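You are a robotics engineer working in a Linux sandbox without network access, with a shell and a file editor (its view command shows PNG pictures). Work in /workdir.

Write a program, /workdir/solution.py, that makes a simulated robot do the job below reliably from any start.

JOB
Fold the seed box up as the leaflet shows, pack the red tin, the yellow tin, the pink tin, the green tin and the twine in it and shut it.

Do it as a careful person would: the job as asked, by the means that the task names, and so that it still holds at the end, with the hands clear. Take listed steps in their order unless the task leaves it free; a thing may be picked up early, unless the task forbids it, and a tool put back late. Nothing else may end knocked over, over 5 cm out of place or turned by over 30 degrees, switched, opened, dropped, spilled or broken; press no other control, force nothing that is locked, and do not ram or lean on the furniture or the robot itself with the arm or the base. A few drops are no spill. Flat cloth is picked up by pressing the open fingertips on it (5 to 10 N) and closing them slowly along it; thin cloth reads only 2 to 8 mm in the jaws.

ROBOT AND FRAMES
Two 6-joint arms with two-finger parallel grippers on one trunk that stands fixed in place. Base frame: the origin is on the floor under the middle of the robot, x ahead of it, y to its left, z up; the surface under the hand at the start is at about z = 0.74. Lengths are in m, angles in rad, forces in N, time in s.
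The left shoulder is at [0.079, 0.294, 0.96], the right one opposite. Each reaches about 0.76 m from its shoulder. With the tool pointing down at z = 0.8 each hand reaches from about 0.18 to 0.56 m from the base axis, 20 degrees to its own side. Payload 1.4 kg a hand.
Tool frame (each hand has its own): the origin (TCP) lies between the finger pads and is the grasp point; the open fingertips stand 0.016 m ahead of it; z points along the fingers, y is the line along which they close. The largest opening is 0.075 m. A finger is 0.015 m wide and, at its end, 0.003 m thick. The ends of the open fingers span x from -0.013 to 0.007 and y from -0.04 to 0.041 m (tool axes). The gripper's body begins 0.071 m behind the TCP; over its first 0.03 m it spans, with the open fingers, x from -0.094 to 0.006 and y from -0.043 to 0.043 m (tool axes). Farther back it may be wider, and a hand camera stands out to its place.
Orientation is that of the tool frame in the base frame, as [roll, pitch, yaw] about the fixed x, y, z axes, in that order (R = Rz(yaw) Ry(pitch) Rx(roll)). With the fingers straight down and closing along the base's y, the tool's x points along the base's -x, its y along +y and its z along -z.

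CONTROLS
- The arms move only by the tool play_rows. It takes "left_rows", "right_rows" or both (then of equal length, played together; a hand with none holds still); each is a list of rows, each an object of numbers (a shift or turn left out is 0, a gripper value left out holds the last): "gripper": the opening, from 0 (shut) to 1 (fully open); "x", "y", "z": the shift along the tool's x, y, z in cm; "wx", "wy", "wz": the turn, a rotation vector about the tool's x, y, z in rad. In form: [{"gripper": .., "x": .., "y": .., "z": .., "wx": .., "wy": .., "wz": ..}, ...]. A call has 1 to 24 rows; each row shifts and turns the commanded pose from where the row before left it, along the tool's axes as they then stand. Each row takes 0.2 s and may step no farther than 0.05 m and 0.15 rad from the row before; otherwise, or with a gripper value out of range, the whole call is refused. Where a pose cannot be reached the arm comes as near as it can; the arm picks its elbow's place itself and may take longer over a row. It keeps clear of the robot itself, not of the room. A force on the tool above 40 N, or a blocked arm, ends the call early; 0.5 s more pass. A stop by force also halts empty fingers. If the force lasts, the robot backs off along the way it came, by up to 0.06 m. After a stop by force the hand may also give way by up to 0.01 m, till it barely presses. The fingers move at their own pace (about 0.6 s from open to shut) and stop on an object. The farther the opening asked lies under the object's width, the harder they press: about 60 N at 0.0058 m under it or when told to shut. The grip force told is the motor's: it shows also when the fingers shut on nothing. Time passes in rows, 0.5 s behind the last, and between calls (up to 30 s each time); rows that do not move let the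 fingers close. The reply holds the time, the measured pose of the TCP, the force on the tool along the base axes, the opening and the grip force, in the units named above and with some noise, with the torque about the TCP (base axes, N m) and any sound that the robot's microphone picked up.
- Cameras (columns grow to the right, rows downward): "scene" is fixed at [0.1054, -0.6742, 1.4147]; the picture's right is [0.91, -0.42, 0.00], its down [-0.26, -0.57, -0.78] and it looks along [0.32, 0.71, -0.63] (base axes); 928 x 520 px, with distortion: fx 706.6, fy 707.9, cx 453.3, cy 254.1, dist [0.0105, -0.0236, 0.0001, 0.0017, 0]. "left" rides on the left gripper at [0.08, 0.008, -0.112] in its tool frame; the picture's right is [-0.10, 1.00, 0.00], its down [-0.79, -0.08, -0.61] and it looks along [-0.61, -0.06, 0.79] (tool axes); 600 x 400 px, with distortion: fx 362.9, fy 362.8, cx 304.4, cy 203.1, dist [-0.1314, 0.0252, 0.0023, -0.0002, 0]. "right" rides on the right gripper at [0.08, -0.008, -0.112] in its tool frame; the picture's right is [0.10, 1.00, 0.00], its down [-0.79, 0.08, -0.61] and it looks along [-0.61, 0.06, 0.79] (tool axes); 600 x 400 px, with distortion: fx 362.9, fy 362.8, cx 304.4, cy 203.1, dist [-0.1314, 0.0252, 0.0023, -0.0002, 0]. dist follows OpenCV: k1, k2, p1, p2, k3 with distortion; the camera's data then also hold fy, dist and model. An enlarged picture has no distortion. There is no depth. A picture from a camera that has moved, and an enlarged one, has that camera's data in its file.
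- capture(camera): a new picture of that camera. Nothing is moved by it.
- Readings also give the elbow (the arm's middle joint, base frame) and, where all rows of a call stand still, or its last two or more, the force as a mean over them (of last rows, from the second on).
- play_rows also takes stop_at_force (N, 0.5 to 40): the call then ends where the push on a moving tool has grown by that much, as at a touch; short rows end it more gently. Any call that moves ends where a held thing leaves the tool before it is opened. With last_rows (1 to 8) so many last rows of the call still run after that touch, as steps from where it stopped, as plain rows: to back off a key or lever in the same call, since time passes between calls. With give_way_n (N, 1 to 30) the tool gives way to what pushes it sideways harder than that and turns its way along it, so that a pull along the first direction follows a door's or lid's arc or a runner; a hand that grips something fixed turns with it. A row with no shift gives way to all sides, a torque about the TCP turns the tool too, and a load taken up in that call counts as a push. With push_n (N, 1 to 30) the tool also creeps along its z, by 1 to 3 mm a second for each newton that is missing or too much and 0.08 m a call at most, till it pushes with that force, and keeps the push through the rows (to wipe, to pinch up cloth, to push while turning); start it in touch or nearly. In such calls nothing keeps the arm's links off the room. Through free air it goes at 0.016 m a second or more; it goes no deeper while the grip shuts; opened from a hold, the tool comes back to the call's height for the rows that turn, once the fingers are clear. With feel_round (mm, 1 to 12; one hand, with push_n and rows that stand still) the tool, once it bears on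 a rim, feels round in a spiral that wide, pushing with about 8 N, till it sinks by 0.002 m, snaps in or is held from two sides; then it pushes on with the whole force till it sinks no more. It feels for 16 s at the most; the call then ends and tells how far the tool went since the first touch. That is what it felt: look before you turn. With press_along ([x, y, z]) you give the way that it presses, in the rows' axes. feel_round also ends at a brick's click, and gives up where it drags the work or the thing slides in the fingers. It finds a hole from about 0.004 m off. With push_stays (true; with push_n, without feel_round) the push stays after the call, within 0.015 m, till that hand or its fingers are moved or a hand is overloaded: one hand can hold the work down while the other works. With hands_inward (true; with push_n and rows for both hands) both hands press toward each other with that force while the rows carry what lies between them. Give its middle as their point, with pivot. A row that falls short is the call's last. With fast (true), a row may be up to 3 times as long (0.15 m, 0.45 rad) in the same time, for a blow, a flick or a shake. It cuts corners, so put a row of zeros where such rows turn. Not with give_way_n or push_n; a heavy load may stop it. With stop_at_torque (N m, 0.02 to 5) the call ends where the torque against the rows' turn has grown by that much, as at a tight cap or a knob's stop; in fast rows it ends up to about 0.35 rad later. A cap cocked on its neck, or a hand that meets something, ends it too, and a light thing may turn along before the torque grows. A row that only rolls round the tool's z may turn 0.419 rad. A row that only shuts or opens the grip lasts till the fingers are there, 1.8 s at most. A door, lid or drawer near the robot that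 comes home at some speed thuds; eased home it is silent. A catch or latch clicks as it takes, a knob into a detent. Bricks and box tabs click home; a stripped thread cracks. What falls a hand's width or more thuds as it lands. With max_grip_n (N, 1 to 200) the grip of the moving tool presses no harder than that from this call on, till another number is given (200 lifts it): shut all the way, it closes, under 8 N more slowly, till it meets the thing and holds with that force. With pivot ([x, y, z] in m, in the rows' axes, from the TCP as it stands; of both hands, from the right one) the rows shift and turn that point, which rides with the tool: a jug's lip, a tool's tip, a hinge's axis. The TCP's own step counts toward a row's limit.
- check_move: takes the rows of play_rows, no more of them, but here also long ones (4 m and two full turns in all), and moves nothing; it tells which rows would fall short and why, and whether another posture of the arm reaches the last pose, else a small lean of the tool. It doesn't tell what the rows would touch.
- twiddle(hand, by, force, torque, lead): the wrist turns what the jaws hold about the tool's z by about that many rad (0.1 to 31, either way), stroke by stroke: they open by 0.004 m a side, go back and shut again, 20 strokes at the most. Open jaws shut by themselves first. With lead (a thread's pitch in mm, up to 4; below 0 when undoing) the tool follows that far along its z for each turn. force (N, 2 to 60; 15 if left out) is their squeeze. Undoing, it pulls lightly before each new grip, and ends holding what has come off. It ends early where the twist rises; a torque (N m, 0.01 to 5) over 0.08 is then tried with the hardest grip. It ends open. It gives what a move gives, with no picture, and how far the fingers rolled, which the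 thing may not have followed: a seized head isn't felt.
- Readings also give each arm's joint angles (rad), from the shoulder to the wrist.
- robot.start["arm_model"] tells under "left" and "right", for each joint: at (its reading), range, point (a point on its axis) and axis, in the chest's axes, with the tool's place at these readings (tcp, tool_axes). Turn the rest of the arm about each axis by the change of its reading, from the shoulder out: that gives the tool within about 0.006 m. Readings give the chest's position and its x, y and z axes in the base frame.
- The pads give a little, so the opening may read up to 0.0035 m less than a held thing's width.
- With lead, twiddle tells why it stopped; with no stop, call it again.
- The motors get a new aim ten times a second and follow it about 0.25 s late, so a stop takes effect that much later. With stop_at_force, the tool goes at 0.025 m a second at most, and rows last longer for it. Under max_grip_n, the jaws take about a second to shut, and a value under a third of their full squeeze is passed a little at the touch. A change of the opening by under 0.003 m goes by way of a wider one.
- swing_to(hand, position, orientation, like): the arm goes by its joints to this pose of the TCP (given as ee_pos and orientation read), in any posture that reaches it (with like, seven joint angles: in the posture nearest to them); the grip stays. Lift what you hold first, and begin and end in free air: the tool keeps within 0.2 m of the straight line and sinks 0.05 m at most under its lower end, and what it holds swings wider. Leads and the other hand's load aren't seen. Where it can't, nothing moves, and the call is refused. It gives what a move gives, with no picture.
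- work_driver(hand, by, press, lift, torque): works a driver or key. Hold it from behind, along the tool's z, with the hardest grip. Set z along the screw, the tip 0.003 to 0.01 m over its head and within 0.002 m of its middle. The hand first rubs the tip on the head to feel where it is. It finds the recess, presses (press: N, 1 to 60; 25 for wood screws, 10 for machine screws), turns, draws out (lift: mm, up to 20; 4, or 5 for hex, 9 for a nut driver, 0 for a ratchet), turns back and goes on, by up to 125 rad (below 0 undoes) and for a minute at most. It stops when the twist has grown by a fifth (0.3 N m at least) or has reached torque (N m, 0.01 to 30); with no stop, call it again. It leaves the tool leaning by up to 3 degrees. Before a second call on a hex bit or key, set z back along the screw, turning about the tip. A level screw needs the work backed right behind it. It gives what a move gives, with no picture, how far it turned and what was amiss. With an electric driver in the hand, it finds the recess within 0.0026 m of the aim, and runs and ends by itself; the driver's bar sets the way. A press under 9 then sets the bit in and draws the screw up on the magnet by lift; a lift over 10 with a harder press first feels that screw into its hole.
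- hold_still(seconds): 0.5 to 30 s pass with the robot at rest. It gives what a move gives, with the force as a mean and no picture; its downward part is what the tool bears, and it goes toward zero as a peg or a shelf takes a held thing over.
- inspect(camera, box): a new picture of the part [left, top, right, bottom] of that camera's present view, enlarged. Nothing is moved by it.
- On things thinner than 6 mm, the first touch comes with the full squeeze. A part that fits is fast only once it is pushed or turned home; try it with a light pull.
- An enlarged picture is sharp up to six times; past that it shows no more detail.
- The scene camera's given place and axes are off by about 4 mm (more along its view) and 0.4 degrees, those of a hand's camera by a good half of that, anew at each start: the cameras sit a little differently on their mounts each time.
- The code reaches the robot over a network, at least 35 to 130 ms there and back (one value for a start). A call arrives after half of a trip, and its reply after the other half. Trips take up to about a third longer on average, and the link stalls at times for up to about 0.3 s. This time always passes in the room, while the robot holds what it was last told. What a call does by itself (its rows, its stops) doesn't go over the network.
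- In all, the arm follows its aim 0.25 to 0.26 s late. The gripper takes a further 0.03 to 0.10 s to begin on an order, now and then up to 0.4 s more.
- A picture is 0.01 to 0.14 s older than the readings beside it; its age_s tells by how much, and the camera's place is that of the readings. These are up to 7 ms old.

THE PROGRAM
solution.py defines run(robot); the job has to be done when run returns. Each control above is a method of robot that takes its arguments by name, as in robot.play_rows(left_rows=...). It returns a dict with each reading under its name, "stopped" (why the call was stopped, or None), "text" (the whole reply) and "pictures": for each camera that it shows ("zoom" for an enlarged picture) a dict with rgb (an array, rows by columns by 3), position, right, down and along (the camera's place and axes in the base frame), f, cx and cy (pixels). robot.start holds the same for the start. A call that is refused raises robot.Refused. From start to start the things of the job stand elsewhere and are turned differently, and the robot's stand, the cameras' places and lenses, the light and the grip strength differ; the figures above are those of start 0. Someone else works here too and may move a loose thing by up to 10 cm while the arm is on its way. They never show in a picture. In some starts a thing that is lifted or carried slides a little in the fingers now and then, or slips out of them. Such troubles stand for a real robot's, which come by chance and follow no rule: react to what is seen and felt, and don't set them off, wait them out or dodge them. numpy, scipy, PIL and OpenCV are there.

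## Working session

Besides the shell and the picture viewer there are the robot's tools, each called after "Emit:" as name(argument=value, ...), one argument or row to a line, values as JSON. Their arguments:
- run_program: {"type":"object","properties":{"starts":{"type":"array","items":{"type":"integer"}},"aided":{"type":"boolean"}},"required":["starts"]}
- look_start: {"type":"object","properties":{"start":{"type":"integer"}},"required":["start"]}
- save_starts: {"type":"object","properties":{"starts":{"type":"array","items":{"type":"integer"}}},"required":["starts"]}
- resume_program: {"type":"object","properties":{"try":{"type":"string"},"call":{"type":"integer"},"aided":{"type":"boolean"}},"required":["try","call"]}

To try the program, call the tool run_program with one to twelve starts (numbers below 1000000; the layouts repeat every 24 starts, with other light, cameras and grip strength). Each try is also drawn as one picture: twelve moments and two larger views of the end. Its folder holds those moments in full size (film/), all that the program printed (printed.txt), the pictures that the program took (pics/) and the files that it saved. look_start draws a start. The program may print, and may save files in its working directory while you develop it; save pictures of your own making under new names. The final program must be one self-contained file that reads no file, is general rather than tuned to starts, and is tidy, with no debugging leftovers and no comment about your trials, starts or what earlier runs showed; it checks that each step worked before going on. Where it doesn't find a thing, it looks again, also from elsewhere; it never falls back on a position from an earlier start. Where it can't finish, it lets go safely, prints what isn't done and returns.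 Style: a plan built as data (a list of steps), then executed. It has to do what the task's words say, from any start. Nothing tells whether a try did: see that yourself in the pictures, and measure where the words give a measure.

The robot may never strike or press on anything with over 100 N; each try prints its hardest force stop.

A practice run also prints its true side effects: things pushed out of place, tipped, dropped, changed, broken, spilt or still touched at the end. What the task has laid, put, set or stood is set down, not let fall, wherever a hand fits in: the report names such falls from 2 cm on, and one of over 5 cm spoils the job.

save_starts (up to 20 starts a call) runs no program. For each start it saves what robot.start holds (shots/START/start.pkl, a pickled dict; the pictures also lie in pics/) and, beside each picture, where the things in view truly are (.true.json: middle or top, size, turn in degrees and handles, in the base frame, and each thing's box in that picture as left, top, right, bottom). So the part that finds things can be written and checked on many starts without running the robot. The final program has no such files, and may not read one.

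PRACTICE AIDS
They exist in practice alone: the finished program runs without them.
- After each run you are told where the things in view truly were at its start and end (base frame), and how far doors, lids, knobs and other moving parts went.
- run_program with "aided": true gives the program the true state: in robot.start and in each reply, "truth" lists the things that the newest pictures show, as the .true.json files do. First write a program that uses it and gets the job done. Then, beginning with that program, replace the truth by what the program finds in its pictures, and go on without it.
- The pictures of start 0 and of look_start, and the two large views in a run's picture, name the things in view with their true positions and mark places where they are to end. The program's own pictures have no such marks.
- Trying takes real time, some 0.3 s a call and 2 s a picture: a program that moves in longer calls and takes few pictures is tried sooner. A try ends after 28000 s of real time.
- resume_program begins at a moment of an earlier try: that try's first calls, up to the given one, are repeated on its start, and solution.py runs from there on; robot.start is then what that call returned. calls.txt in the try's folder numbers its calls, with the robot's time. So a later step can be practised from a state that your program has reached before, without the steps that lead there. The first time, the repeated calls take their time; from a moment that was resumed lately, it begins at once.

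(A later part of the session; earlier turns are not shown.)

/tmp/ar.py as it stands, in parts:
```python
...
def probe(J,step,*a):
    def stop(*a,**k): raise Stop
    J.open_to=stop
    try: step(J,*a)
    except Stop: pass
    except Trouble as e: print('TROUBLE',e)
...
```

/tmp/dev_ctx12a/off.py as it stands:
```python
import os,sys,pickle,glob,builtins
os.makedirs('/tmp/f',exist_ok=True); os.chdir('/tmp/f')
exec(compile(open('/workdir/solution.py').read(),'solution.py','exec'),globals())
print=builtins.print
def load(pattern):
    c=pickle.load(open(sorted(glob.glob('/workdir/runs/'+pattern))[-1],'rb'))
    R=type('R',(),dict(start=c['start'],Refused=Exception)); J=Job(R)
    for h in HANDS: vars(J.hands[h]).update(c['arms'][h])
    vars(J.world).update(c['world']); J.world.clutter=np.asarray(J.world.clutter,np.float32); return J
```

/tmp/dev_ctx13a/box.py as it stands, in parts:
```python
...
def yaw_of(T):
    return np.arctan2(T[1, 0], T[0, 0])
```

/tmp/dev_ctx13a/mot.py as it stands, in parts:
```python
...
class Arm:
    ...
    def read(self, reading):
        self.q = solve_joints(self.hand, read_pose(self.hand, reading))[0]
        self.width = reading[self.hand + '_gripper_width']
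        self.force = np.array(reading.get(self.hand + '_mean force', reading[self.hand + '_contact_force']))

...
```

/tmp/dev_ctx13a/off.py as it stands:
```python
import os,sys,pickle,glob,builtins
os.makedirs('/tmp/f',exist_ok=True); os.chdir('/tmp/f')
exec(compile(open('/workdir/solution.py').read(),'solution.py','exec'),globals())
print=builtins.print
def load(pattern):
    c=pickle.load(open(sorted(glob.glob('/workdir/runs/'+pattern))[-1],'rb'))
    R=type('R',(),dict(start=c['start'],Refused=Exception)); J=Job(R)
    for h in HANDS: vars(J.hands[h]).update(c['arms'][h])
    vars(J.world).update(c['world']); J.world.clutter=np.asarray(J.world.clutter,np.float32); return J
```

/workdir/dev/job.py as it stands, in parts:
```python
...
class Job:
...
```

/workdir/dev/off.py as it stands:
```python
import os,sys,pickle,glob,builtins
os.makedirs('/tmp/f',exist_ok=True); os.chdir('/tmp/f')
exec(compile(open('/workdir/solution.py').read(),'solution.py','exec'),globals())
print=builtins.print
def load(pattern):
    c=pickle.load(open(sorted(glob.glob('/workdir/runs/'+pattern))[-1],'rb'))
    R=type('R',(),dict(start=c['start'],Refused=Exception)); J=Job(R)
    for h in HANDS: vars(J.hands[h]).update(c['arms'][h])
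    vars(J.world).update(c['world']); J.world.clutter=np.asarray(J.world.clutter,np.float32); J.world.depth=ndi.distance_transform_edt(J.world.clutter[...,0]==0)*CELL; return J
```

```bash
cd /workdir; cat dev/job.py | sed -n 760,1000p; cat dev/plan.py; cat dev/main.py; cat dev/fin.py; cat /tmp/sh.py
```

```text
            self.carry_over(hand, (foot, *take), (apply(self.world.box, place), *put))
            self.hands.settle([hand], within=0.003, tries=1)
            fit = self.eyes.track(hand, [], False, most=1)
            if fit:
                self.eyes.accept(fit)
            else:
                self.look(other_hand(hand), back=False)
            target = apply(self.world.box, place)
            self.lower(hand, target, *put)
        except Trouble:
            self.put_back(hand, name, foot, take, put)
            raise
        self.world.goods[name] = target
        self.release(hand, target, *put)
        self.world.goods[name] = self.eyes.sight(hand, name, target, put[0])
        place = apply(inverse(self.world.box), self.world.goods[name])
        if abs(place[0]) > 0.066 or not -0.048 < place[1] < 0.034:
            raise Trouble(f'the {name} is not well inside the box')
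        self.world.packed[name] = place

    def pack(self, name):
        """Brings a thing to a free corner of the box, by way of its middle if need be; the last one stays there."""
        self.touched = []
        taken = np.array([place for other, place in self.world.packed.items() if other != name] + [np.ones(3)])
        corners = [place for place in CORNERS if cdist([place], taken).min() > 0.035]
        plan = corners and self.plan_carry(name, corners, PITCHES)
        if not plan:
            plan = self.plan_carry(name, [MIDDLE], PITCHES)
            if plan and corners:
                self.carry(name, *plan)
                plan = self.plan_carry(name, corners, PITCHES)
        if not plan:
            raise Trouble(f'the hands cannot bring the {name} into the box')
        self.carry(name, *plan)

    def shut(self):
        """One hand pushes the lid over and backs the box; the other straddles the lid's front edge and leads the flap in."""
        self.touched = ['back', 'lid', 'flap']
        if self.world.shut():
            return
        rear, _ = self.arrange([(cost, c.hand, c.over_lid() + [c.behind_lid(*k) for k in LID_WAY[::2]], c)
                                for cost, c in self.creases('back', (0, 25, -25)) if c.hand == 'right'], [], [])
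        fore, _ = self.arrange([(cost, c.hand, [c.on_rim(0), c.on_rim(70), c.astride(40, 62, 10, 30), c.astride(14, 108), c.flush(0)], c)
                                for cost, c in self.creases('front', (0, 25, -25)) if c.hand == 'left'], [], [])
        for hand in HANDS:
            self.open_to(hand, 0)
        self.router.go(left=fore.on_rim(70).T, right=rear.over_lid()[0].T)
        self.look('right')
        for crease in (rear, fore):
            crease.follow(self.world)
        self.swing_lid(rear, fore)
        self.tuck_flap(rear, fore)
        self.wait(5)
        self.look('left', {'back': 90, 'lid': 90}, back=False)
        if not self.world.shut():
            raise Trouble('the lid does not stay shut')

    def swing_lid(self, rear, fore):
        """Pins the front wall and pushes the lid over, low down, so that the back wall stands before the wings come in."""
        self.move('left', fore.on_rim(20, speed=0.1), fore.on_rim(6, speed=0.04))
        self.hands.settle(['left'], within=0.002, tries=2)
        self.move('left', fore.on_rim(-1, speed=0.015), fore.on_rim(-1, 3, rest=1), fore.on_rim(-1, 6), fore.on_rim(-1, 12, rest=1))
        start = rear.rest[:2]
        self.move('right', *rear.over_lid(), *[rear.behind_lid(*start + s * ((56, 34) - start), 130, speed=0.08) for s in np.linspace(0, 1, 5)])
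        push = np.array([-1, -0.5])
        for k in LID_WAY:
            self.move('right', rear.behind_lid(*k, push, speed=0.06), loose=True)
            push = np.clip(0.3 * push + 0.7 * rear.needed(self.hands['right']), (-6, -4), (0, 1.5))
        square = direction(240)
        self.move('right', rear.behind_lid(*LID_WAY[-1], np.clip(push @ square, 1, 4) * direction(255), rest=1), loose=True)
        self.move('left', fore.on_rim(-1, 5), fore.on_rim(0, rest=1), fore.on_rim(20, speed=0.08), fore.middle(70, 110, 0, -35), fore.astride(40, 62, 10, 50))
        self.world.fold['back'] = 90
        self.look('left', {'lid': 55, 'flap': self.world.fold['flap']})
        if self.world.fold['back'] + self.world.fold['lid'] < 120:
            raise Trouble('the lid has sprung back')
        for crease in (rear, fore):
            crease.follow(self.world)

    def tuck_flap(self, rear, fore):
        """Holds the lid down with one finger, bends the flap in with the other, and presses the lid flush with the front wall."""
        move, left = partial(self.move, loose=True), self.hands['left']
        slope, flap = 90 - self.world.fold['lid'], self.world.fold['flap']
        (x, z), (c, s) = rear.fingertip(self.hands['right']), cos_sin(44)
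        opening = np.clip((1.5 - x) / c, 30, 75)

        def backing(height, force, down=0, off=0, **how):
            return rear.outer(1.5 + off, height, opening, -44, (-force, -down), grip=opening, **how)
        move('right', backing(z - opening * s, 0.7, -self.hands['right'].push[2], rest=2))
        move('left', fore.astride(slope, flap, 10, 8, speed=0.08))
        self.hands.settle(['left'], within=0.002, tries=2)
        move('left', *[fore.astride(s, flap, 10, push=(0, -f), speed=0.04) for s, f in zip(np.linspace(slope, 26, 4), (0, 0.5, 1, 1.5))])
        move('right', backing(43, 1, speed=0.04, rest=1))
        snap(self, 0.16)
        for deepest, most in ((108, 5), (114, 6.5), (120, 8)):
            down, needed = 1.5, 0
            for s, f, least in [(26, flap, 0), (25, 80, 0.8), (24, 95, 1.5)] + [(23, deepest, 2.2)] * 2 + [(19, deepest, 2.2)] + [(14, deepest - 3, 2.2)] * 2:
                force = np.clip(0.85 * needed, least, most)
                self.hands.move({'left': [fore.astride(s, f, push=(-force, -down), speed=0.03, rest=1)], 'right': [backing(43, force + 1)]}, loose=True)
                needed, down = -fore.needed(left)[0] * (f > 90), np.clip(0.3 - left.needed()[2], 1, down + 1.2)
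                rep(self, 'left'); rep(self, 'right')
            if (left.tip - apply(left.goal, TIP))[2] < 0.0045:
                break
            self.hands.move({'left': [fore.astride(24, 95, push=(-1, -1), speed=0.04), fore.astride(26, flap, 6, push=(0, -1), rest=2)], 'right': [backing(43, 1)]}, loose=True)
        else:
            raise Trouble('the flap does not go in')
        snap(self, 0.16)
        self.hands.move({'left': [fore.astride(13, 92, 1, push=(0, -down), speed=0.06), fore.flush(12, down, 42, -12, speed=0.08), fore.flush(9, down, 40, rest=1)],
                         'right': [backing(43, 1.5)]}, loose=True)
        rep(self, 'left'); rep(self, 'right')
        for s, force in ((4, 4), (0, 6), (0, 9)):
            move('left', fore.flush(s, force, speed=0.04, rest=2))
        snap(self, 0.16)
        self.wait(4)
        self.hands.move({'left': [fore.flush(0, 3), fore.flush(0, rest=1), fore.middle(-22, 125, speed=0.06)],
                         'right': [backing(43, 0, rest=1), backing(50, 0, off=14), backing(110, 0, off=34)]}, loose=True)
PLAN = [
    ('find the flat box and the goods', Job.survey),
    ('far side up', Job.side, 'far side'),
    ('slide the box to where its walls can be folded', Job.place, 'walls'),
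    ('near side up', Job.side, 'near side'),
    *[(name + ' in', Job.ear, name) for name in ('far front ear', 'near front ear', 'far back ear', 'near back ear')],
    ('front wall up', Job.front),
    ('inner wall rolled over the ears', Job.roll),
    ('near wing up', Job.wing, 'near wing'),
    ('slide the box to where its far wing can be folded', Job.place, 'wing'),
    ('far wing up', Job.wing, 'far wing'),
    ('slide the box to where its flap can be folded', Job.place, 'flap', 0.006),
    ('lid flap up', Job.flap),
    *[('pack the ' + name, Job.pack, name) for name in GOODS],
    ('lid over and flap tucked in', Job.shut),
]
TRIES = 6


def carry_out(job, title, step, *arguments):
    """Tries a step till it has worked, and tells whether it has; a thing that has been moved counts as half a failure."""
    failures, job.setbacks = 0, 0
    while failures < TRIES:
        try:
            if job.setbacks:
                job.recover()
            step(job, *arguments)
            return True
        except (Trouble, job.robot.Refused) as trouble:
            print(f'{title}: {trouble}')
            failures += 0.5 if isinstance(trouble, Moved) else 1
            job.setbacks += 1
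    return False


def run(robot):
    job, undone = Job(robot), list(PLAN)
    try:
        while undone and carry_out(job, *undone[0]):
            undone.pop(0)
    finally:
        job.leave()
        print('Not done: ' + '; '.join(title for title, *_ in undone) if undone else 'The box is folded, packed and shut.')
import re,subprocess
parts=[open(f'/workdir/dev/{f}.py').read().strip('\n') for f in 'kin cam box mot world flat track goods eyes job plan main'.split()]
s='\n\n\n'.join(parts)+'\n'
s='\n'.join(l.rstrip() for l in s.split('\n') if not re.match(r'\s*(if DEV:|rep\(|snap\()',l))
assert not re.search(r'DEV|\brep\(|snap\(|truth|pickle',s)
open('/workdir/solution.py','w').write(s); subprocess.run(['python3','-m','py_compile','/workdir/solution.py']); print(len(s),s.count('\n'))
import re,glob,sys,numpy as np
# per attempt at a side/wing: stance, pin, how far the box turned/shifted
rows=[]
for d in sorted(glob.glob('/workdir/runs/06[3-9]_start*')):
    L=open(d+'/log.txt').read().split('\n'); st=None; box=None; cur=None
    for l in L:
        m=re.search(r'box (\d+) (-?\d+) (-?\d+)',l)
        if m: box=np.array(list(map(int,m.groups())))
        if l.startswith(('==','TROUBLE','place')) and cur is not None:
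            if cur[3] is not None: rows.append((cur[0],cur[1],cur[2],box-cur[3],d[-11:].replace('_start','_'),cur[4]))
            cur=None
        if l.startswith('=='): st=int(l.split()[1])
        if l.startswith('arrange') and st in (1,3,10,12):
            m=re.search(r"\['(\w)\w+', (-?\d+), (-?\d+), (-?\d+)\] \[(-?\d+), (-?\d+)\]",l); cur=[st,(m[1],int(m[2]),int(m[3]),int(m[4])),(int(m[5]),int(m[6])),box,None]
        if cur and cur[4] is None and l.startswith('['): cur[4]=l.split(' n ')[1].split('|')[0].split()[2]
import collections
S=collections.defaultdict(list)
for st,c,p,dv,name,f in rows: S[st,p[1]-c[1]].append(f"{abs(dv[2])}"+(f"({name[-2:]},u{p[0]},{f})" if abs(dv[2])>4 else ''))
for k in sorted(S): print(k,*S[k])
```

```bash
cd /workdir; python3 /tmp/sh.py; cat /tmp/ar.py; cat /tmp/pl.py
```

```text
(1, -125) 3 5(25,u40,-15) 7(27,u40,-18) 2 7(32,u-20,-16) 0 3 5(25,u40,-14) 6(27,u40,-17) 6(33,u40,-14) 8(27,u40,-18) 0 0 5(33,u40,-15) 5(25,u40,-15) 8(27,u40,-18) 0 4 5(48,u40,-20) 4 5(51,u40,-17) 11(52,u-20,-12) 6(52,u-20,-11) 4 0 7(56,u-20,-16) 0 4
(1, -100) 0
(1, -75) 1 1 1 4 0 0
(1, -55) 1 1
(1, -50) 0
(1, 75) 0
(1, 125) 3 4 3 5(31,u-20,-17) 2 6(31,u-20,-18) 3 3 6(55,u-20,-17) 3
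(3, -125) 2 3 2 3 7(30,u-40,-16) 1 3 1 2 1 2 1 1 1 2 2 1 1 3 3 1 6(54,u-40,-16) 2 5(56,u-40,-16) 7(57,u-40,-17) 0 6(58,u-40,-14) 5(59,u-40,-19)
(3, -100) 3 1 0
(3, 125) 5(29,u-40,-17) 3 2 3 6(53,u-40,-18) 6(53,u-65,-14)
(10, -55) 0 1 0 1 0
(10, -40) 0
(10, 45) 0
(10, 50) 0 0 0 0
(10, 55) 1
(10, 65) 0 0 0 0 0 0 0 2 0 0 0 0 0 1 1 0 1 0 1 1 0 0 0
(10, 70) 0
(10, 85) 0 0 0
(12, -55) 0 0 1
(12, 30) 0
(12, 45) 0 0 1 1 0
(12, 70) 0 2 3 0 0 0
(12, 85) 1 0 0 2 0 1 6(30,u10,-15) 1 0 0 0 0 0 0 2 0 2 2 0 2 1 1 1 13(54,u10,-13) 20(54,u10,-14) 3 1 1
exec(open('/workdir/dev/off.py').read())
class Stop(Exception): pass
def probe(J,step,*a):
    def stop(*a,**k): raise Stop
    J.open_to=stop
    try: step(J,*a)
    except Stop: pass
    except Trouble as e: print('TROUBLE',e)
if __name__=='__main__':
  for s in sys.argv[2:]:
    for k in map(int,sys.argv[1].split(',')):
        try: J=load(f'06[23]_start{s}/ck_{k-(k>13)}_*')
        except IndexError: continue
        print(s,k,(1000*J.world.box[:2,3]).round(),np.degrees(yaw_of(J.world.box)).round(),end=' '); probe(J,*PLAN[k][1:])
exec(open('/tmp/ar.py').read().split("if __name__")[0])
import io
for s in sys.argv[1:]:
    J=load(f'{s}/ck_2_*'); print('##',s)
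    for k in (2,3,4,5,6,7,8,9,10,11,12,13,14):
        if PLAN[k][1] is Job.place: J.drag=lambda g:setattr(J.world,'box',g)
        if k in (5,6,7,9): J.world.fold.update({PLAN[k][2]:90} if k<8 else dict(front=90,top=90,inner=90)); continue
        out=[]; print=lambda *a,**k:out.append(' '.join(map(str,a))); probe(J,*PLAN[k][1:]); print=builtins.print
        o=' '.join(out); print(k, o[6:60] if 'place' in o else o.split()[1] if 'arrange' in o else o,end=' | ')
        if k in (3,4,10,12): J.world.fold[PLAN[k][2]]=88
    print()
```

```bash
cd /workdir; cat dev/off.py; ls runs/067_start52 | head -40; cat > /tmp/so.py <<'E'
exec(open('/tmp/ar.py').read().split("if __name__")[0])
import glob
for d in sorted(glob.glob('/workdir/runs/067_start*')):
    n=d.split('/')[-1]
    for k,name in ((1,'far side'),(3,'near side')):
        try: J=load(f'{n}/ck_{k}_*')
        except Exception as e: print(n,k,'none'); continue
        print(n,k,(1000*J.world.box[:2,3]).round(),np.degrees(yaw_of(J.world.box)).round(),end=' | ')
        sign = 1 if k==1 else -1
        for vs,alongs in (((-100,-50,-30,30,50,100),(0,25,-25)),((-50,-30,30,50),(0,25,-25)),((-70,-50,-30,30,50,70),(0,25,-25))):
            spots = [(sign * u, v, abs(u - 30) * 2e-5 + abs(v) * 5e-5) for u in (-20, 10, 40, 65) for v in vs]
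            out=[]; print=lambda *a,**k:out.append(' '.join(map(str,a))); probe(J,Job.raise_panel,name,alongs,spots,145,75); print=builtins.print
            print(' '.join(out).replace('arrange','').replace("'",''),end=' | ')
        print()
E
dev/mk d1; time python3 /tmp/so.py
```

```text
import os,sys,pickle,glob,builtins
os.makedirs('/tmp/f',exist_ok=True); os.chdir('/tmp/f')
exec(compile(open('/workdir/solution.py').read(),'solution.py','exec'),globals())
print=builtins.print
def load(pattern):
    c=pickle.load(open(sorted(glob.glob('/workdir/runs/'+pattern))[-1],'rb'))
    R=type('R',(),dict(start=c['start'],Refused=Exception)); J=Job(R)
    for h in HANDS: vars(J.hands[h]).update(c['arms'][h])
    vars(J.world).update(c['world']); J.world.clutter=np.asarray(J.world.clutter,np.float32); J.world.depth=ndi.distance_transform_edt(J.world.clutter[...,0]==0)*CELL; return J
calls.txt
ck_10_1148.6.pkl
ck_11_1233.0.pkl
ck_12_1261.3.pkl
ck_13_1339.1.pkl
ck_14_1340.2.pkl
ck_15_1588.5.pkl
ck_16_1632.6.pkl
ck_17_1668.7.pkl
ck_18_1706.6.pkl
ck_19_1742.8.pkl
ck_1_100.8.pkl
ck_20_1781.8.pkl
ck_21_1925.2.pkl
ck_2_669.1.pkl
ck_3_696.0.pkl
ck_4_791.2.pkl
ck_5_837.4.pkl
ck_6_884.2.pkl
ck_7_933.3.pkl
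ck_8_980.1.pkl
ck_9_1090.6.pkl
film
film.png
log.txt
pics
printed.txt
solution.py
v000.pkl
v001.pkl
v002.pkl
v003.pkl
v004.pkl
v005.pkl
v006.pkl
v007.pkl
v008.pkl
v009.pkl
v010.pkl
v011.pkl
067_start48 1 [288.  99.] -6.0 |  0.0084 [left, 25, -1, -15] [40, -100] |  0.0038 [left, 0, -1, -30] [-20, -50] |  0.0062 [left, 25, -1, -15] [-20, -70] | 
067_start48 3 [373. 149.] 9.0 |  0.0077 [left, 25, -1, 0] [-40, -100] |  0.0056 [right, -25, 1, 30] [-10, 50] |  0.0061 [right, -25, 1, 15] [-40, 70] | 
067_start49 1 [334. 238.] -26.0 |  0.0049 [left, 25, -1, 0] [40, -100] |  0.0038 [left, 25, -1, -15] [10, -50] |  0.0038 [left, 25, -1, -15] [10, -50] | 
067_start49 3 [370. 247.] 3.0 |  0.0014 [left, 25, -1, 0] [-10, -100] |  -0.0026 [right, -25, 1, 30] [-10, 30] |  -0.0026 [right, -25, 1, 30] [-10, 30] | 
067_start50 1 [317.   2.] -29.0 |  0.0133 [right, -25, -1, 0] [10, 100] |  0.0055 [right, -25, -1, 30] [-20, 50] |  0.0091 [right, -25, -1, 15] [-20, 70] | 
067_start50 3 [373.  22.] -0.0 |  0.0043 [right, -25, 1, 0] [-10, 100] |  -0.0031 [right, -25, 1, 15] [20, 50] |  0.0036 [right, -25, 1, 0] [-10, 70] | 
067_start51 1 [300. -16.] -1.0 |  0.0133 [left, 25, 1, 0] [40, -100] |  -0.0058 [left, 25, 1, 30] [10, -50] |  0.0027 [left, 25, 1, 15] [40, -70] | 
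067_start51 3 [360.  60.] 0.0 |  -0.0035 [right, -25, 1, 0] [-10, 100] |  -0.0089 [right, -25, 1, 0] [-40, 50] |  -0.004 [right, -25, 1, 0] [-40, 70] | 
067_start52 1 [363. 259.] 1.0 |  0.0068 [left, 25, -1, 0] [-20, -50] |  0.0068 [left, 25, -1, 0] [-20, -50] |  0.0072 [left, 0, -1, 0] [-20, -70] | 
067_start52 3 [372. 242.] 3.0 |  0.0002 [left, 25, -1, 0] [-10, -100] |  -0.002 [right, -25, 1, 30] [-10, 30] |  -0.002 [right, -25, 1, 30] [-10, 30] | 
067_start53 1 [357.  65.] -7.0 |  0.0093 [left, 25, -1, -15] [-20, -30] |  0.0093 [left, 25, -1, -15] [-20, -30] |  0.0093 [left, 25, -1, -15] [-20, -30] | 
067_start53 3 [375.  90.] 0.0 |  0.0116 [right, -25, 1, 0] [-40, 100] |  0.0063 [right, -25, 1, 15] [-10, 50] |  0.0086 [right, -25, 1, 0] [-10, 70] | 
067_start54 1 [340. 145.] -22.0 |  0.0065 [left, 25, -1, 0] [-20, -100] |  0.0063 [right, -25, -1, 30] [-20, 50] |  0.0063 [right, -25, -1, 30] [-20, 50] | 
067_start54 3 [377. 139.] 0.0 |  0.0133 [left, 25, -1, 0] [-40, -100] |  0.0059 [left, 25, 1, -30] [-10, -50] |  0.0105 [left, 25, -1, 0] [-40, -70] | 
067_start55 1 [290.  14.] -24.0 |  0.0124 [right, -25, -1, 0] [-20, 100] |  0.0051 [right, -25, -1, 30] [10, 50] |  0.0083 [right, -25, -1, 15] [-20, 70] | 
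067_start55 3 [376.  19.] 0.0 |  0.0104 [left, 25, -1, 0] [-40, -100] |  0.0044 [right, -25, 1, 15] [20, 50] |  0.01 [right, -25, 1, 0] [-10, 70] | 
067_start56 1 [328. 119.] 18.0 |  0.01 [left, 25, 1, 0] [-20, -100] |  0.0039 [left, 25, 1, 30] [-20, -50] |  0.0072 [left, 25, 1, 15] [-20, -70] | 
067_start56 3 [377.  91.] 0.0 |  0.0122 [left, 25, -1, 0] [-40, -100] |  0.0072 [left, 25, -1, 15] [-65, -50] |  0.0099 [left, 25, -1, 0] [-65, -70] | 
067_start57 1 [279. 280.] 1.0 |  0.0033 [left, 25, 1, 0] [40, -100] |  -0.0018 [left, 25, -1, 0] [10, -50] |  0.0011 [left, 25, -1, -30] [10, -70] | 
067_start57 3 [367. 247.] 1.0 |  0.0059 [left, 25, 1, 0] [-40, -100] |  0.0015 [left, 25, 1, 0] [-40, -50] |  0.0019 [left, 25, -1, 0] [-40, -70] | 
067_start58 1 [384. 129.] -18.0 |  0.012 [left, 25, -1, 0] [-20, -50] |  0.012 [left, 25, -1, 0] [-20, -50] |  0.0129 [left, 0, -1, 0] [-20, -70] | 
067_start58 3 [375. 150.] 0.0 |  0.011 [left, 25, -1, 0] [-40, -100] |  0.0063 [left, 0, 1, -30] [-40, -50] |  0.0088 [left, 25, 1, -15] [-40, -70] | 
067_start59 1 [333.  59.] -30.0 |  0.0109 [right, -25, -1, 0] [10, 100] |  0.0083 [right, -25, -1, 15] [40, 50] |  0.0098 [right, -25, -1, 15] [-20, 70] | 
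067_start59 3 [378.  57.] 5.0 |  0.0104 [left, 25, -1, 0] [-40, -100] |  0.0033 [left, 25, -1, 15] [-40, -50] |  0.0077 [right, -25, 1, 0] [-10, 70] | 
real	4m30.233s
user	4m29.035s
sys	0m1.187s
```

```bash
cd /workdir; python3 dev/fin.py; cat dev/kin.py dev/cam.py dev/box.py dev/mot.py
```

```text
121960 2244
import copy
import re
from collections import namedtuple
from contextlib import suppress
from functools import partial
from itertools import product

import cv2
import numpy as np
from scipy import ndimage as ndi
from scipy.optimize import least_squares
from scipy.spatial.distance import cdist
from scipy.spatial.transform import Rotation as Rot

HANDS = ('left', 'right')
TABLE = 0.74
UP = np.array([0.0, 0.0, 1.0])
TIP = np.array([0.0, 0.0, 0.016])


def other_hand(hand):
    return HANDS[hand == 'left']


def batches(rows, size):
    return [rows[first:first + size] for first in range(0, len(rows), size)]


def unit(v):
    v = np.asarray(v, float)
    return v / np.linalg.norm(v)


def rot(axis, angle):
    x, y, z = axis
    k = np.array([[0, -z, y], [z, 0, -x], [-y, x, 0.0]])
    return np.eye(3) + np.sin(angle) * k + (1 - np.cos(angle)) * k @ k


def rx(a):
    c, s = np.cos(a), np.sin(a)
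    return np.array([[1, 0, 0], [0, c, -s], [0, s, c]])


def ry(a):
    c, s = np.cos(a), np.sin(a)
    return np.array([[c, 0, s], [0, 1, 0], [-s, 0, c]])


def rz(a):
    c, s = np.cos(a), np.sin(a)
    return np.array([[c, -s, 0], [s, c, 0], [0, 0, 1]])


def rotvec(R):
    return Rot.from_matrix(R).as_rotvec()


def from_rotvec(w):
    a = np.linalg.norm(w)
    return np.eye(3) if a < 1e-12 else rot(np.asarray(w) / a, a)


def pose(R, p):
    T = np.eye(4)
    T[:3, :3], T[:3, 3] = R, p
    return T


def inverse(T):
    return pose(T[:3, :3].T, -T[:3, :3].T @ T[:3, 3])


def apply(T, p):
    return np.asarray(p) @ T[:3, :3].T + T[:3, 3]


SHOULDER = {'left': np.array([0.06, 0.3, 0.96]), 'right': np.array([0.06, -0.3, 0.96])}
UPPER, FORE, WRIST = 0.264, np.array([0.245, 0.0, 0.06]), 0.074
HAND = np.array([0.1663, 0.0, -0.044])
Q_LOW = np.array([-2.58, -1.536, -1.536, -1.536, -1.536, -2.059])
Q_HIGH = np.array([2.58, 2.059, 1.483, 1.536, 1.536, 2.059])


def read_joints(hand, reading):
    q = np.array(reading[hand + '_joint angles'], float)[[0, 1, 3, 4, 5, 6]] - [0, 0, np.pi / 2, 0, np.pi / 2, 0]
    return q * ([-1, 1, 1, 1, 1, -1] if hand == 'left' else [1, 1, 1, 1, -1, 1])


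def chain(hand, q):
    R0 = rz(q[0])
    p1 = SHOULDER[hand] + R0[:, 0] * 0.02
    R1 = R0 @ ry(q[1])
    p2 = p1 + R1[:, 2] * UPPER
    R2 = R1 @ ry(q[2])
    p3 = p2 + R2 @ FORE
    R3 = R2 @ ry(q[3])
    p4 = p3 + R3[:, 0] * WRIST
    R4 = R3 @ rz(q[4])
    R5 = R4 @ rx(q[5])
    points = np.array([SHOULDER[hand], p1, p2, p3, p4, p4])
    axes = np.array([UP, R0[:, 1], R0[:, 1], R0[:, 1], R3[:, 2], R4[:, 0]])
    return points, axes, pose(R5 @ ry(np.pi / 2), p4 + R5 @ HAND)


def forward(hand, q):
    return chain(hand, q)[2]


def jacobian(hand, q, tool_point=np.zeros(3)):
    points, axes, T = chain(hand, q)
    return np.vstack([np.cross(axes, apply(T, tool_point) - points).T, axes.T])


def solve_joints(hand, T):
    R5 = T[:3, :3] @ ry(-np.pi / 2)
    w = T[:3, 3] - R5 @ HAND - SHOULDER[hand]
    q0 = np.arctan2(w[1], w[0])
    M = rz(-q0) @ R5
    pitch = np.arctan2(-M[2, 0], M[0, 0])
    q4 = np.arcsin(np.clip(M[1, 0], -1, 1))
    N = rz(-q4) @ ry(-pitch) @ M
    r = np.hypot(w[0], w[1]) - 0.02 - WRIST * np.cos(pitch)
    z = w[2] + WRIST * np.sin(pitch)
    fore = np.hypot(FORE[0], FORE[2])
    c = (r * r + z * z - UPPER ** 2 - fore ** 2) / (2 * UPPER * fore)
    bend = np.arccos(np.clip(c, -1, 1))
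    q1 = np.arctan2(r, z) - np.arctan2(fore * np.sin(bend), UPPER + fore * np.cos(bend))
    q2 = bend - np.arctan2(FORE[0], FORE[2])
    q = np.array([q0, q1, q2, pitch - q1 - q2, q4, np.arctan2(N[2, 1], N[1, 1])])
    room = min(np.min(q - Q_LOW), np.min(Q_HIGH - q), 8 * (UPPER + fore - np.hypot(r, z)) - 0.05)
    return q, room
class View:
    """A picture with the place and lens of the camera that took it."""

    def __init__(self, picture, T=None):
        self.rgb = picture['rgb']
        R = np.array([picture['right'], picture['down'], picture['along']], float).T
        self.T = pose(Rot.from_matrix(R).as_matrix(), picture['position']) if T is None else T
        self.f = np.array([picture['f'], picture.get('fy', picture['f'])])
        self.c = np.array([picture['cx'], picture['cy']])
        self.dist = np.array(picture.get('dist', np.zeros(5)), float)
        self.size = np.array(self.rgb.shape[1::-1])

    def lens(self, q):
        z = np.maximum(q[..., 2], 1e-3)
        x, y = q[..., 0] / z, q[..., 1] / z
        k1, k2, p1, p2, k3 = self.dist
        r2 = np.minimum(x * x + y * y, 2.0)
        k = 1 + r2 * (k1 + r2 * (k2 + r2 * k3))
        xd = x * k + 2 * p1 * x * y + p2 * (r2 + 2 * x * x)
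        yd = y * k + 2 * p2 * x * y + p1 * (r2 + 2 * y * y)
        return np.stack([xd, yd], -1) * self.f + self.c

    def project(self, points):
        return self.lens(apply(inverse(self.T), points))

    def rays(self, pixels):
        K = np.array([[self.f[0], 0, self.c[0]], [0, self.f[1], self.c[1]], [0, 0, 1]])
        stop = (cv2.TERM_CRITERIA_COUNT, 20, 0)
        xy = cv2.undistortPointsIter(np.asarray(pixels, float).reshape(-1, 1, 2), K, self.dist, None, None, stop)[:, 0]
        return np.c_[xy, np.ones(len(xy))] @ self.T[:3, :3].T

    def on_level(self, pixels, z):
        d = self.rays(pixels)
        return self.T[:3, 3] + d * ((z - self.T[2, 3]) / d[:, 2:])
# The blank in its own frame (mm): u across it (far side positive), v toward the front wall, w up.
CARD = 0.003
MID = TABLE + CARD / 2


def mirrored(points):
    return [(-u, v) for u, v in points]


def both_halves(points):
    return points + mirrored(points)[::-1]


def make_panels():
    panels = {
        'floor': (None, (0, 0), (1, 0), both_halves([(96.5, -76.5), (96.5, 76.5)])),
        'front': ('floor', (0, 76.6), (1, 0), both_halves([(97, 76.6), (97, 127.8)])),
        'top': ('front', (0, 127.8), (1, 0), both_halves([(93.5, 127.8), (93.5, 134.2)])),
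        'inner': ('top', (0, 134.2), (1, 0), both_halves([(93.5, 134.2), (91.5, 184)])),
        'back': ('floor', (0, -76.6), (-1, 0), both_halves([(97, -127.8), (97, -76.6)])),
        'lid': ('back', (0, -127.8), (-1, 0), both_halves([(92.5, -271), (92.5, -127.8)])),
        'flap': ('lid', (0, -271), (-1, 0), both_halves([(74, -314.5), (86, -271)])),
    }
    ear = [(100, 73.3), (146, 73.3), (146, 114), (137, 132), (100, 132)]
    wing = [(92.5, -265), (134.5, -249), (134.5, -182), (123, -159), (109, -141.5), (92.5, -133.5)]
    for s, name in ((1, 'far'), (-1, 'near')):
        def put(points, t=1):
            return [(s * u, t * v) for u, v in points][::s * t]
        side = name + ' side'
        panels[side] = ('floor', (96.5 * s, 0), (0, -s), put([(96.5, -73.3), (148, -73.3), (148, 73.3), (96.5, 73.3)]))
        panels[name + ' front ear'] = (side, (0, 73.3), (1, 0), put(ear))
        panels[name + ' back ear'] = (side, (0, -73.3), (-1, 0), put(ear, -1))
        panels[name + ' wing'] = ('lid', (92.5 * s, 0), (0, -s), put(wing))
    return {k: (parent, np.array([*p, 0]) / 1000, np.array([*a, 0.0]), np.array(outline, float) / 1000)
            for k, (parent, p, a, outline) in panels.items()}


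PANELS = make_panels()


def panel_frames(T, angles):
    """The place of each panel's flat coordinates, for a box at T with these fold angles (rad)."""
    frames = {}
    for name, (parent, point, axis, _) in PANELS.items():
        if parent is None:
            frames[name] = T
        else:
            R = rot(axis, angles.get(name, 0.0))
            frames[name] = frames[parent] @ pose(R, point - R @ point)
    return frames


def box_frame(x, y, yaw):
    return pose(rz(yaw), [x, y, MID])


def moved(box, change):
    return box @ box_frame(*change) @ pose(np.eye(3), [0, 0, -MID])


def yaw_of(T):
    return np.arctan2(T[1, 0], T[0, 0])
DOWN = np.diag([-1.0, 1.0, -1.0])
OPEN = 0.075
FRICTION = np.array([4.5, 13.5, 8.0, 4.5, 7.5, 7.5]) / 1000
STIFFNESS = np.array([80.0, 80.0, 80.0, 10.0, 10.0, 10.0])
PLAY = 0.0022
# An arm's errors: joint zeros, shift and tilt of its mount, shift and turn of its camera.
ERROR_SPREAD = np.array([0.035] * 6 + [0.01, 0.005, 0.004] + [0.01] * 2 + [0.0015] * 3 + [0.004] * 3)


class Trouble(Exception):
    """A step has not worked."""


class Short(Trouble):
    """The robot has not gone all the way, for its own sake."""


def attitude(yaw, pitch=0.0, roll=0.0):
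    """Fingers down, pitched away from the camera, rolled along the closing line, then turned (degrees)."""
    y, p, r = np.radians([yaw, pitch, roll])
    return rz(y) @ rx(r) @ ry(-p) @ DOWN


def at_tip(R, tip):
    return pose(R, np.asarray(tip) - R @ TIP)


def between(A, B, s):
    R = A[:3, :3] @ from_rotvec(s * rotvec(A[:3, :3].T @ B[:3, :3]))
    return at_tip(R, (1 - s) * apply(A, TIP) + s * apply(B, TIP))


def as_row(step):
    return dict(zip(('x', 'y', 'z', 'wx', 'wy', 'wz'), map(float, np.r_[100 * step[:3, 3], rotvec(step[:3, :3])])))


def read_pose(hand, reading):
    return pose(Rot.from_euler('xyz', reading[hand + '_orientation']).as_matrix(), reading[hand + '_ee_pos'])


def mount(hand, error):
    R = from_rotvec([error[9], error[10], 0.0])
    return pose(R, SHOULDER[hand] - R @ SHOULDER[hand] + error[6:9])


def wrist_sag(hand, q):
    points, axes, T = chain(hand, q)
    torque = np.sum(np.cross(apply(T, [-0.035, 0, -0.11]) - points, [0, 0, -9.0]) * axes, 1)
    return np.tanh(torque / 0.05) * [0, 0, 0, 0.004, 0.002, 0.004]


def true_pose(hand, q, side, error):
    return mount(hand, error) @ forward(hand, q + error[:6] + wrist_sag(hand, q) - PLAY * side)


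def make_hand():
    """Balls (x, y, z, radius; tool frame, m) that cover the hand's body, and those of a finger from its pad outward."""
    body = [(x, y, -72, 15) for x in (-80, -56, -32, -8) for y in (-32, -11, 11, 32)]
    body += [(-44, 0, z, 33) for z in (-100, -130, -160)] + [(x, 0, -123, 11) for x in range(0, 70, 16)] + [(86, 0, -121, 22)]
    levels = ((13.5, -7, 2.5), (6, -14, 3), (-3, -22, 4), (-13, -31, 6), (-24, -42, 8), (-37, -56, 11), (-52, -90, 12))
    finger = [(x, r, z, r) for z, edge, r in levels for x in np.linspace(6 - r, edge + r, 4)]
    return np.array(body) / 1000, np.array(finger) / 1000


BODY, FINGER = make_hand()
FINGER_BALLS = 2 * len(FINGER)


def balls(arm, q, width, as_read=False):
    """Centres and radii of balls that cover an arm: fingers first, then the hand's body, then the links."""
    error = 0 * arm.error if as_read else arm.error
    points, _, T = chain(arm.hand, q + error[:6])
    finger = FINGER + [0, width / 2, 0, 0]
    hand = np.vstack([finger, finger * [1, -1, 1, 1], BODY])
    links = [points[k] + s * (points[k + 1] - points[k]) for k in (1, 2) for s in np.linspace(0.2, 1, 5)] + [points[4]]
    centres = np.vstack([apply(T, hand[:, :3]), links])
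    return apply(mount(arm.hand, error), centres), np.r_[hand[:, 3], [0.05] * 5 + [0.044] * 5 + [0.04]]


def gap_to_robot(shape):
    """The room between an arm and the plate and columns that the arms stand on, less the distance that the robot keeps."""
    centres, radii = shape
    plate = np.hypot(np.maximum(centres[:, 0] - 0.16, 0), np.maximum(centres[:, 2] - 0.85, 0)) - radii - 0.008
    columns = cdist(centres[:, :2], [place[:2] for place in SHOULDER.values()]).min(1) - radii - 0.07
    return min(plate.min(), columns[:FINGER_BALLS + len(BODY)].min())


class Key:
    """Where a hand is to be: tool pose, opening (m), and the force (N, base axes) that a point of it is to push with."""

    def __init__(self, T, grip=None, push=(0, 0, 0), point=TIP, speed=0.15, by_joints=False, rest=0):
        self.T, self.grip, self.push, self.point = T, grip, np.array(push, float), np.array(point, float)
        self.speed, self.by_joints, self.rest = speed, by_joints, rest


class Arm:
    def __init__(self, hand, reading):
        self.hand = hand
        self.error = np.zeros(17)
        self.side, self.bias, self.push = np.zeros(6), np.zeros(6), np.zeros(3)
        self.point, self.in_doubt, self.daring = TIP, False, 1.0
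        self.sent = read_pose(hand, reading)
        self.read(reading)
        self.aim = self.q.copy()
        self.grip = self.width

    def read(self, reading):
        self.q = solve_joints(self.hand, read_pose(self.hand, reading))[0]
        self.width = reading[self.hand + '_gripper_width']
        self.force = np.array(reading.get(self.hand + '_mean force', reading[self.hand + '_contact_force']))

    def restart(self, reading):
        self.sent, self.aim, self.push, self.bias = read_pose(self.hand, reading), self.q.copy(), np.zeros(3), np.zeros(6)

    @property
    def T(self):
        return true_pose(self.hand, self.q, self.side, self.error)

    @property
    def tip(self):
        return apply(self.T, TIP)

    @property
    def goal(self):
        return true_pose(self.hand, self.aim, self.side, self.error)

    def needed(self):
        """The push that would bring the fingertips to their goal against what holds them now."""
        J = jacobian(self.hand, self.q, self.point)[:3]
        return self.push + np.linalg.solve(J / STIFFNESS @ J.T, apply(self.goal, self.point) - apply(self.T, self.point))

    def joints(self, T):
        q, room = solve_joints(self.hand, inverse(mount(self.hand, self.error)) @ T)
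        q = q - self.error[:6]
        return q - wrist_sag(self.hand, q), min(room + 0.03, np.min(q - Q_LOW), np.min(Q_HIGH - q))

    def share(self, q, push, point, width):
        """How much of a push the soft joints can give before the arm counts as blocked or as aimed at the robot itself."""
        J = jacobian(self.hand, q, point)
        lead = J[:3].T @ push / STIFFNESS
        share = 1 / max(1, max(np.abs(lead).max() / 0.2, np.linalg.norm(J[:3] @ lead) / 0.107, np.linalg.norm(J[3:] @ lead) / 0.35) / self.daring)
        while share * np.linalg.norm(push) > 3 and gap_to_robot(balls(self, q + share * lead, width, as_read=True)) < 0.003:
            share *= 0.93
        return share

    def row(self, q, push, grip):
        """The row that leads the joints to q, allowing for their friction and for the push."""
        self.side = np.clip(self.side + (q - self.aim - PLAY * self.side) / 0.004, -1, 1)
        self.aim, self.push = q + PLAY * self.side, push * self.share(q, push, self.point, self.width)
        lead = jacobian(self.hand, q, self.point)[:3].T @ self.push / STIFFNESS
        command = np.clip(self.aim + FRICTION * self.side + self.bias + lead, Q_LOW + 0.005, Q_HIGH - 0.005)
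        T = forward(self.hand, command)
        step = inverse(self.sent) @ T
        shift, turn = step[:3, 3], rotvec(step[:3, :3])
        share = min(1.0, 0.0495 / max(np.linalg.norm(shift), 1e-9), 0.149 / max(np.linalg.norm(turn), 1e-9))
        step = pose(from_rotvec(turn * share), shift * share)
        self.sent, row = self.sent @ step, as_row(step)
        if grip is not None and abs(grip - self.grip) > 1e-6:
            self.grip = grip
            row['gripper'] = float(np.clip(grip / OPEN, 0, 1))
        return row, {name: getattr(self, name) for name in ('sent', 'aim', 'side', 'push', 'point', 'grip')}


class Hands:
    def __init__(self, robot):
        self.robot = robot
        self.reading, self.heard = robot.start, ''
        self.arm = {h: Arm(h, robot.start) for h in HANDS}

    def __getitem__(self, hand):
        return self.arm[hand]

    def take(self, reply):
        self.reading = reply
        self.heard += ''.join(line for line in reply['text'].split('\n') if line.startswith('heard'))
        for arm in self.arm.values():
            arm.read(reply)

    def play(self, rows, loose=False, **options):
        """Plays rows; where they end early, the arms' commands are set back to what was played.

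        With loose, card that slides out from between the fingers is no reason to end."""
        while any(rows.values()):
            reply = self.robot.play_rows(**{h + '_rows': [row for row, _ in r[:24]] for h, r in rows.items()}, **options)
            self.take(reply)
            played, trouble = 24, reply['stopped'] or ''.join(line for line in reply['text'].split('\n') if 'short by' in line)
            if trouble:
                last = re.search(r'row (\d+)', trouble)
                played = int(last[1]) if last else 1
                for hand, part in rows.items():
                    vars(self[hand]).update(part[:played][-1][1], in_doubt=True)
                if not reply['stopped']:
                    raise Short(trouble)
                if not (loose and 'held thing' in trouble):
                    for hand, arm in self.arm.items():
                        arm.restart(reply)
                        arm.daring = max(0.7, arm.daring - 0.07 * ('blocked' in trouble and hand in trouble))
                    raise Trouble(trouble)
                self.resume(reply)
            rows = {h: r[played:] for h, r in rows.items()}

    def resume(self, reply):
        """Gives both arms back the commands that a stop has taken from them."""
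        rows = {}
        for hand, arm in self.arm.items():
            poses = [between(read_pose(hand, reply), arm.sent, s) for s in np.linspace(0, 1, 5)]
            rows[hand] = [(as_row(inverse(A) @ B), {}) for A, B in zip(poses, poses[1:])]
        if DEV: print('RESUMED')
        self.play(rows, loose=True)

    def move(self, paths, **options):
        """Leads each hand through its keys; the hands pass their n-th keys together."""
        for hand, path in paths.items():
            if min(self[hand].joints(key.T)[1] for key in path) < -0.01:
                raise Trouble(f'a pose is out of the {hand} arm\'s reach')
        rows = {h: [] for h in paths}
        for n in range(max(map(len, paths.values()))):
            keys = {h: path[min(n, len(path) - 1)] for h, path in paths.items()}
            legs = {h: self.leg(self[h], key) for h, key in keys.items()}
            count = max(c for c, _ in legs.values())
            rest = max(key.rest for key in keys.values())
            for h, key in keys.items():
                arm, grip, push, point = self[h], self[h].grip, self[h].push, self[h].point
                for k in range(count + rest):
                    s = min(1.0, (k + 1) / count)
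                    width = None if key.grip is None else grip + s * (key.grip - grip)
                    if width is not None and s < 1 and min(abs(width - arm.grip), abs(width - key.grip)) < 0.0035:
                        width = None
                    arm.point = point + s * (key.point - point)
                    rows[h].append(arm.row(legs[h][1](s), push + s * (key.push - push), width))
        self.play(rows, **options)

    def travel(self, hand, way):
        arm = self[hand]
        arm.bias = np.zeros(6)
        self.move({hand: [Key(true_pose(hand, q, 0, arm.error), speed=0.2, by_joints=True) for q in way]})
        if arm.in_doubt:
            arm.sent, arm.in_doubt = forward(hand, arm.q + FRICTION * arm.side), False
            self.move({hand: [Key(arm.goal, rest=1)]})

    @staticmethod
    def leg(arm, key):
        A, start = arm.goal, arm.aim - PLAY * arm.side
        end = arm.joints(key.T)[0]

        def joints(s):
            return start + s * (end - start) if key.by_joints else arm.joints(between(A, key.T, s))[0]
        poses = [forward(arm.hand, joints(s)) for s in np.linspace(0, 1, 5)]
        way = 4 * max(np.linalg.norm(P[:3, 3] - Q[:3, 3]) for P, Q in zip(poses, poses[1:]))
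        turn = 4 * max(np.linalg.norm(rotvec(P[:3, :3].T @ Q[:3, :3])) for P, Q in zip(poses, poses[1:]))
        return max(1, int(np.ceil(max(way / min(0.2 * key.speed, 0.042), turn / min(1.6 * key.speed, 0.13)) - 0.05))), joints

    def settle(self, hands, within=0.0012, tries=3):
        """Works off what the joints' friction has left of the way; only for hands that touch nothing."""
        for _ in range(tries):
            rows = {}
            for arm in map(self.arm.get, hands):
                if np.linalg.norm(apply(arm.goal, TIP) - arm.tip) > within:
                    miss, side = arm.aim - arm.q, arm.side.copy()
                    turned = (miss * side < 0) & (np.abs(miss) > 0.003)
                    arm.bias = np.clip(arm.bias + np.where(turned, 0.6, 1.0) * miss, -0.03, 0.03)
                    target = arm.aim - PLAY * side
                    arm.side = np.where(turned, np.sign(miss), side)
                    arm.aim = target + PLAY * arm.side
                    rows[arm.hand] = [arm.row(target, arm.push, None)]
            if not rows:
                break
            self.play(rows)
```

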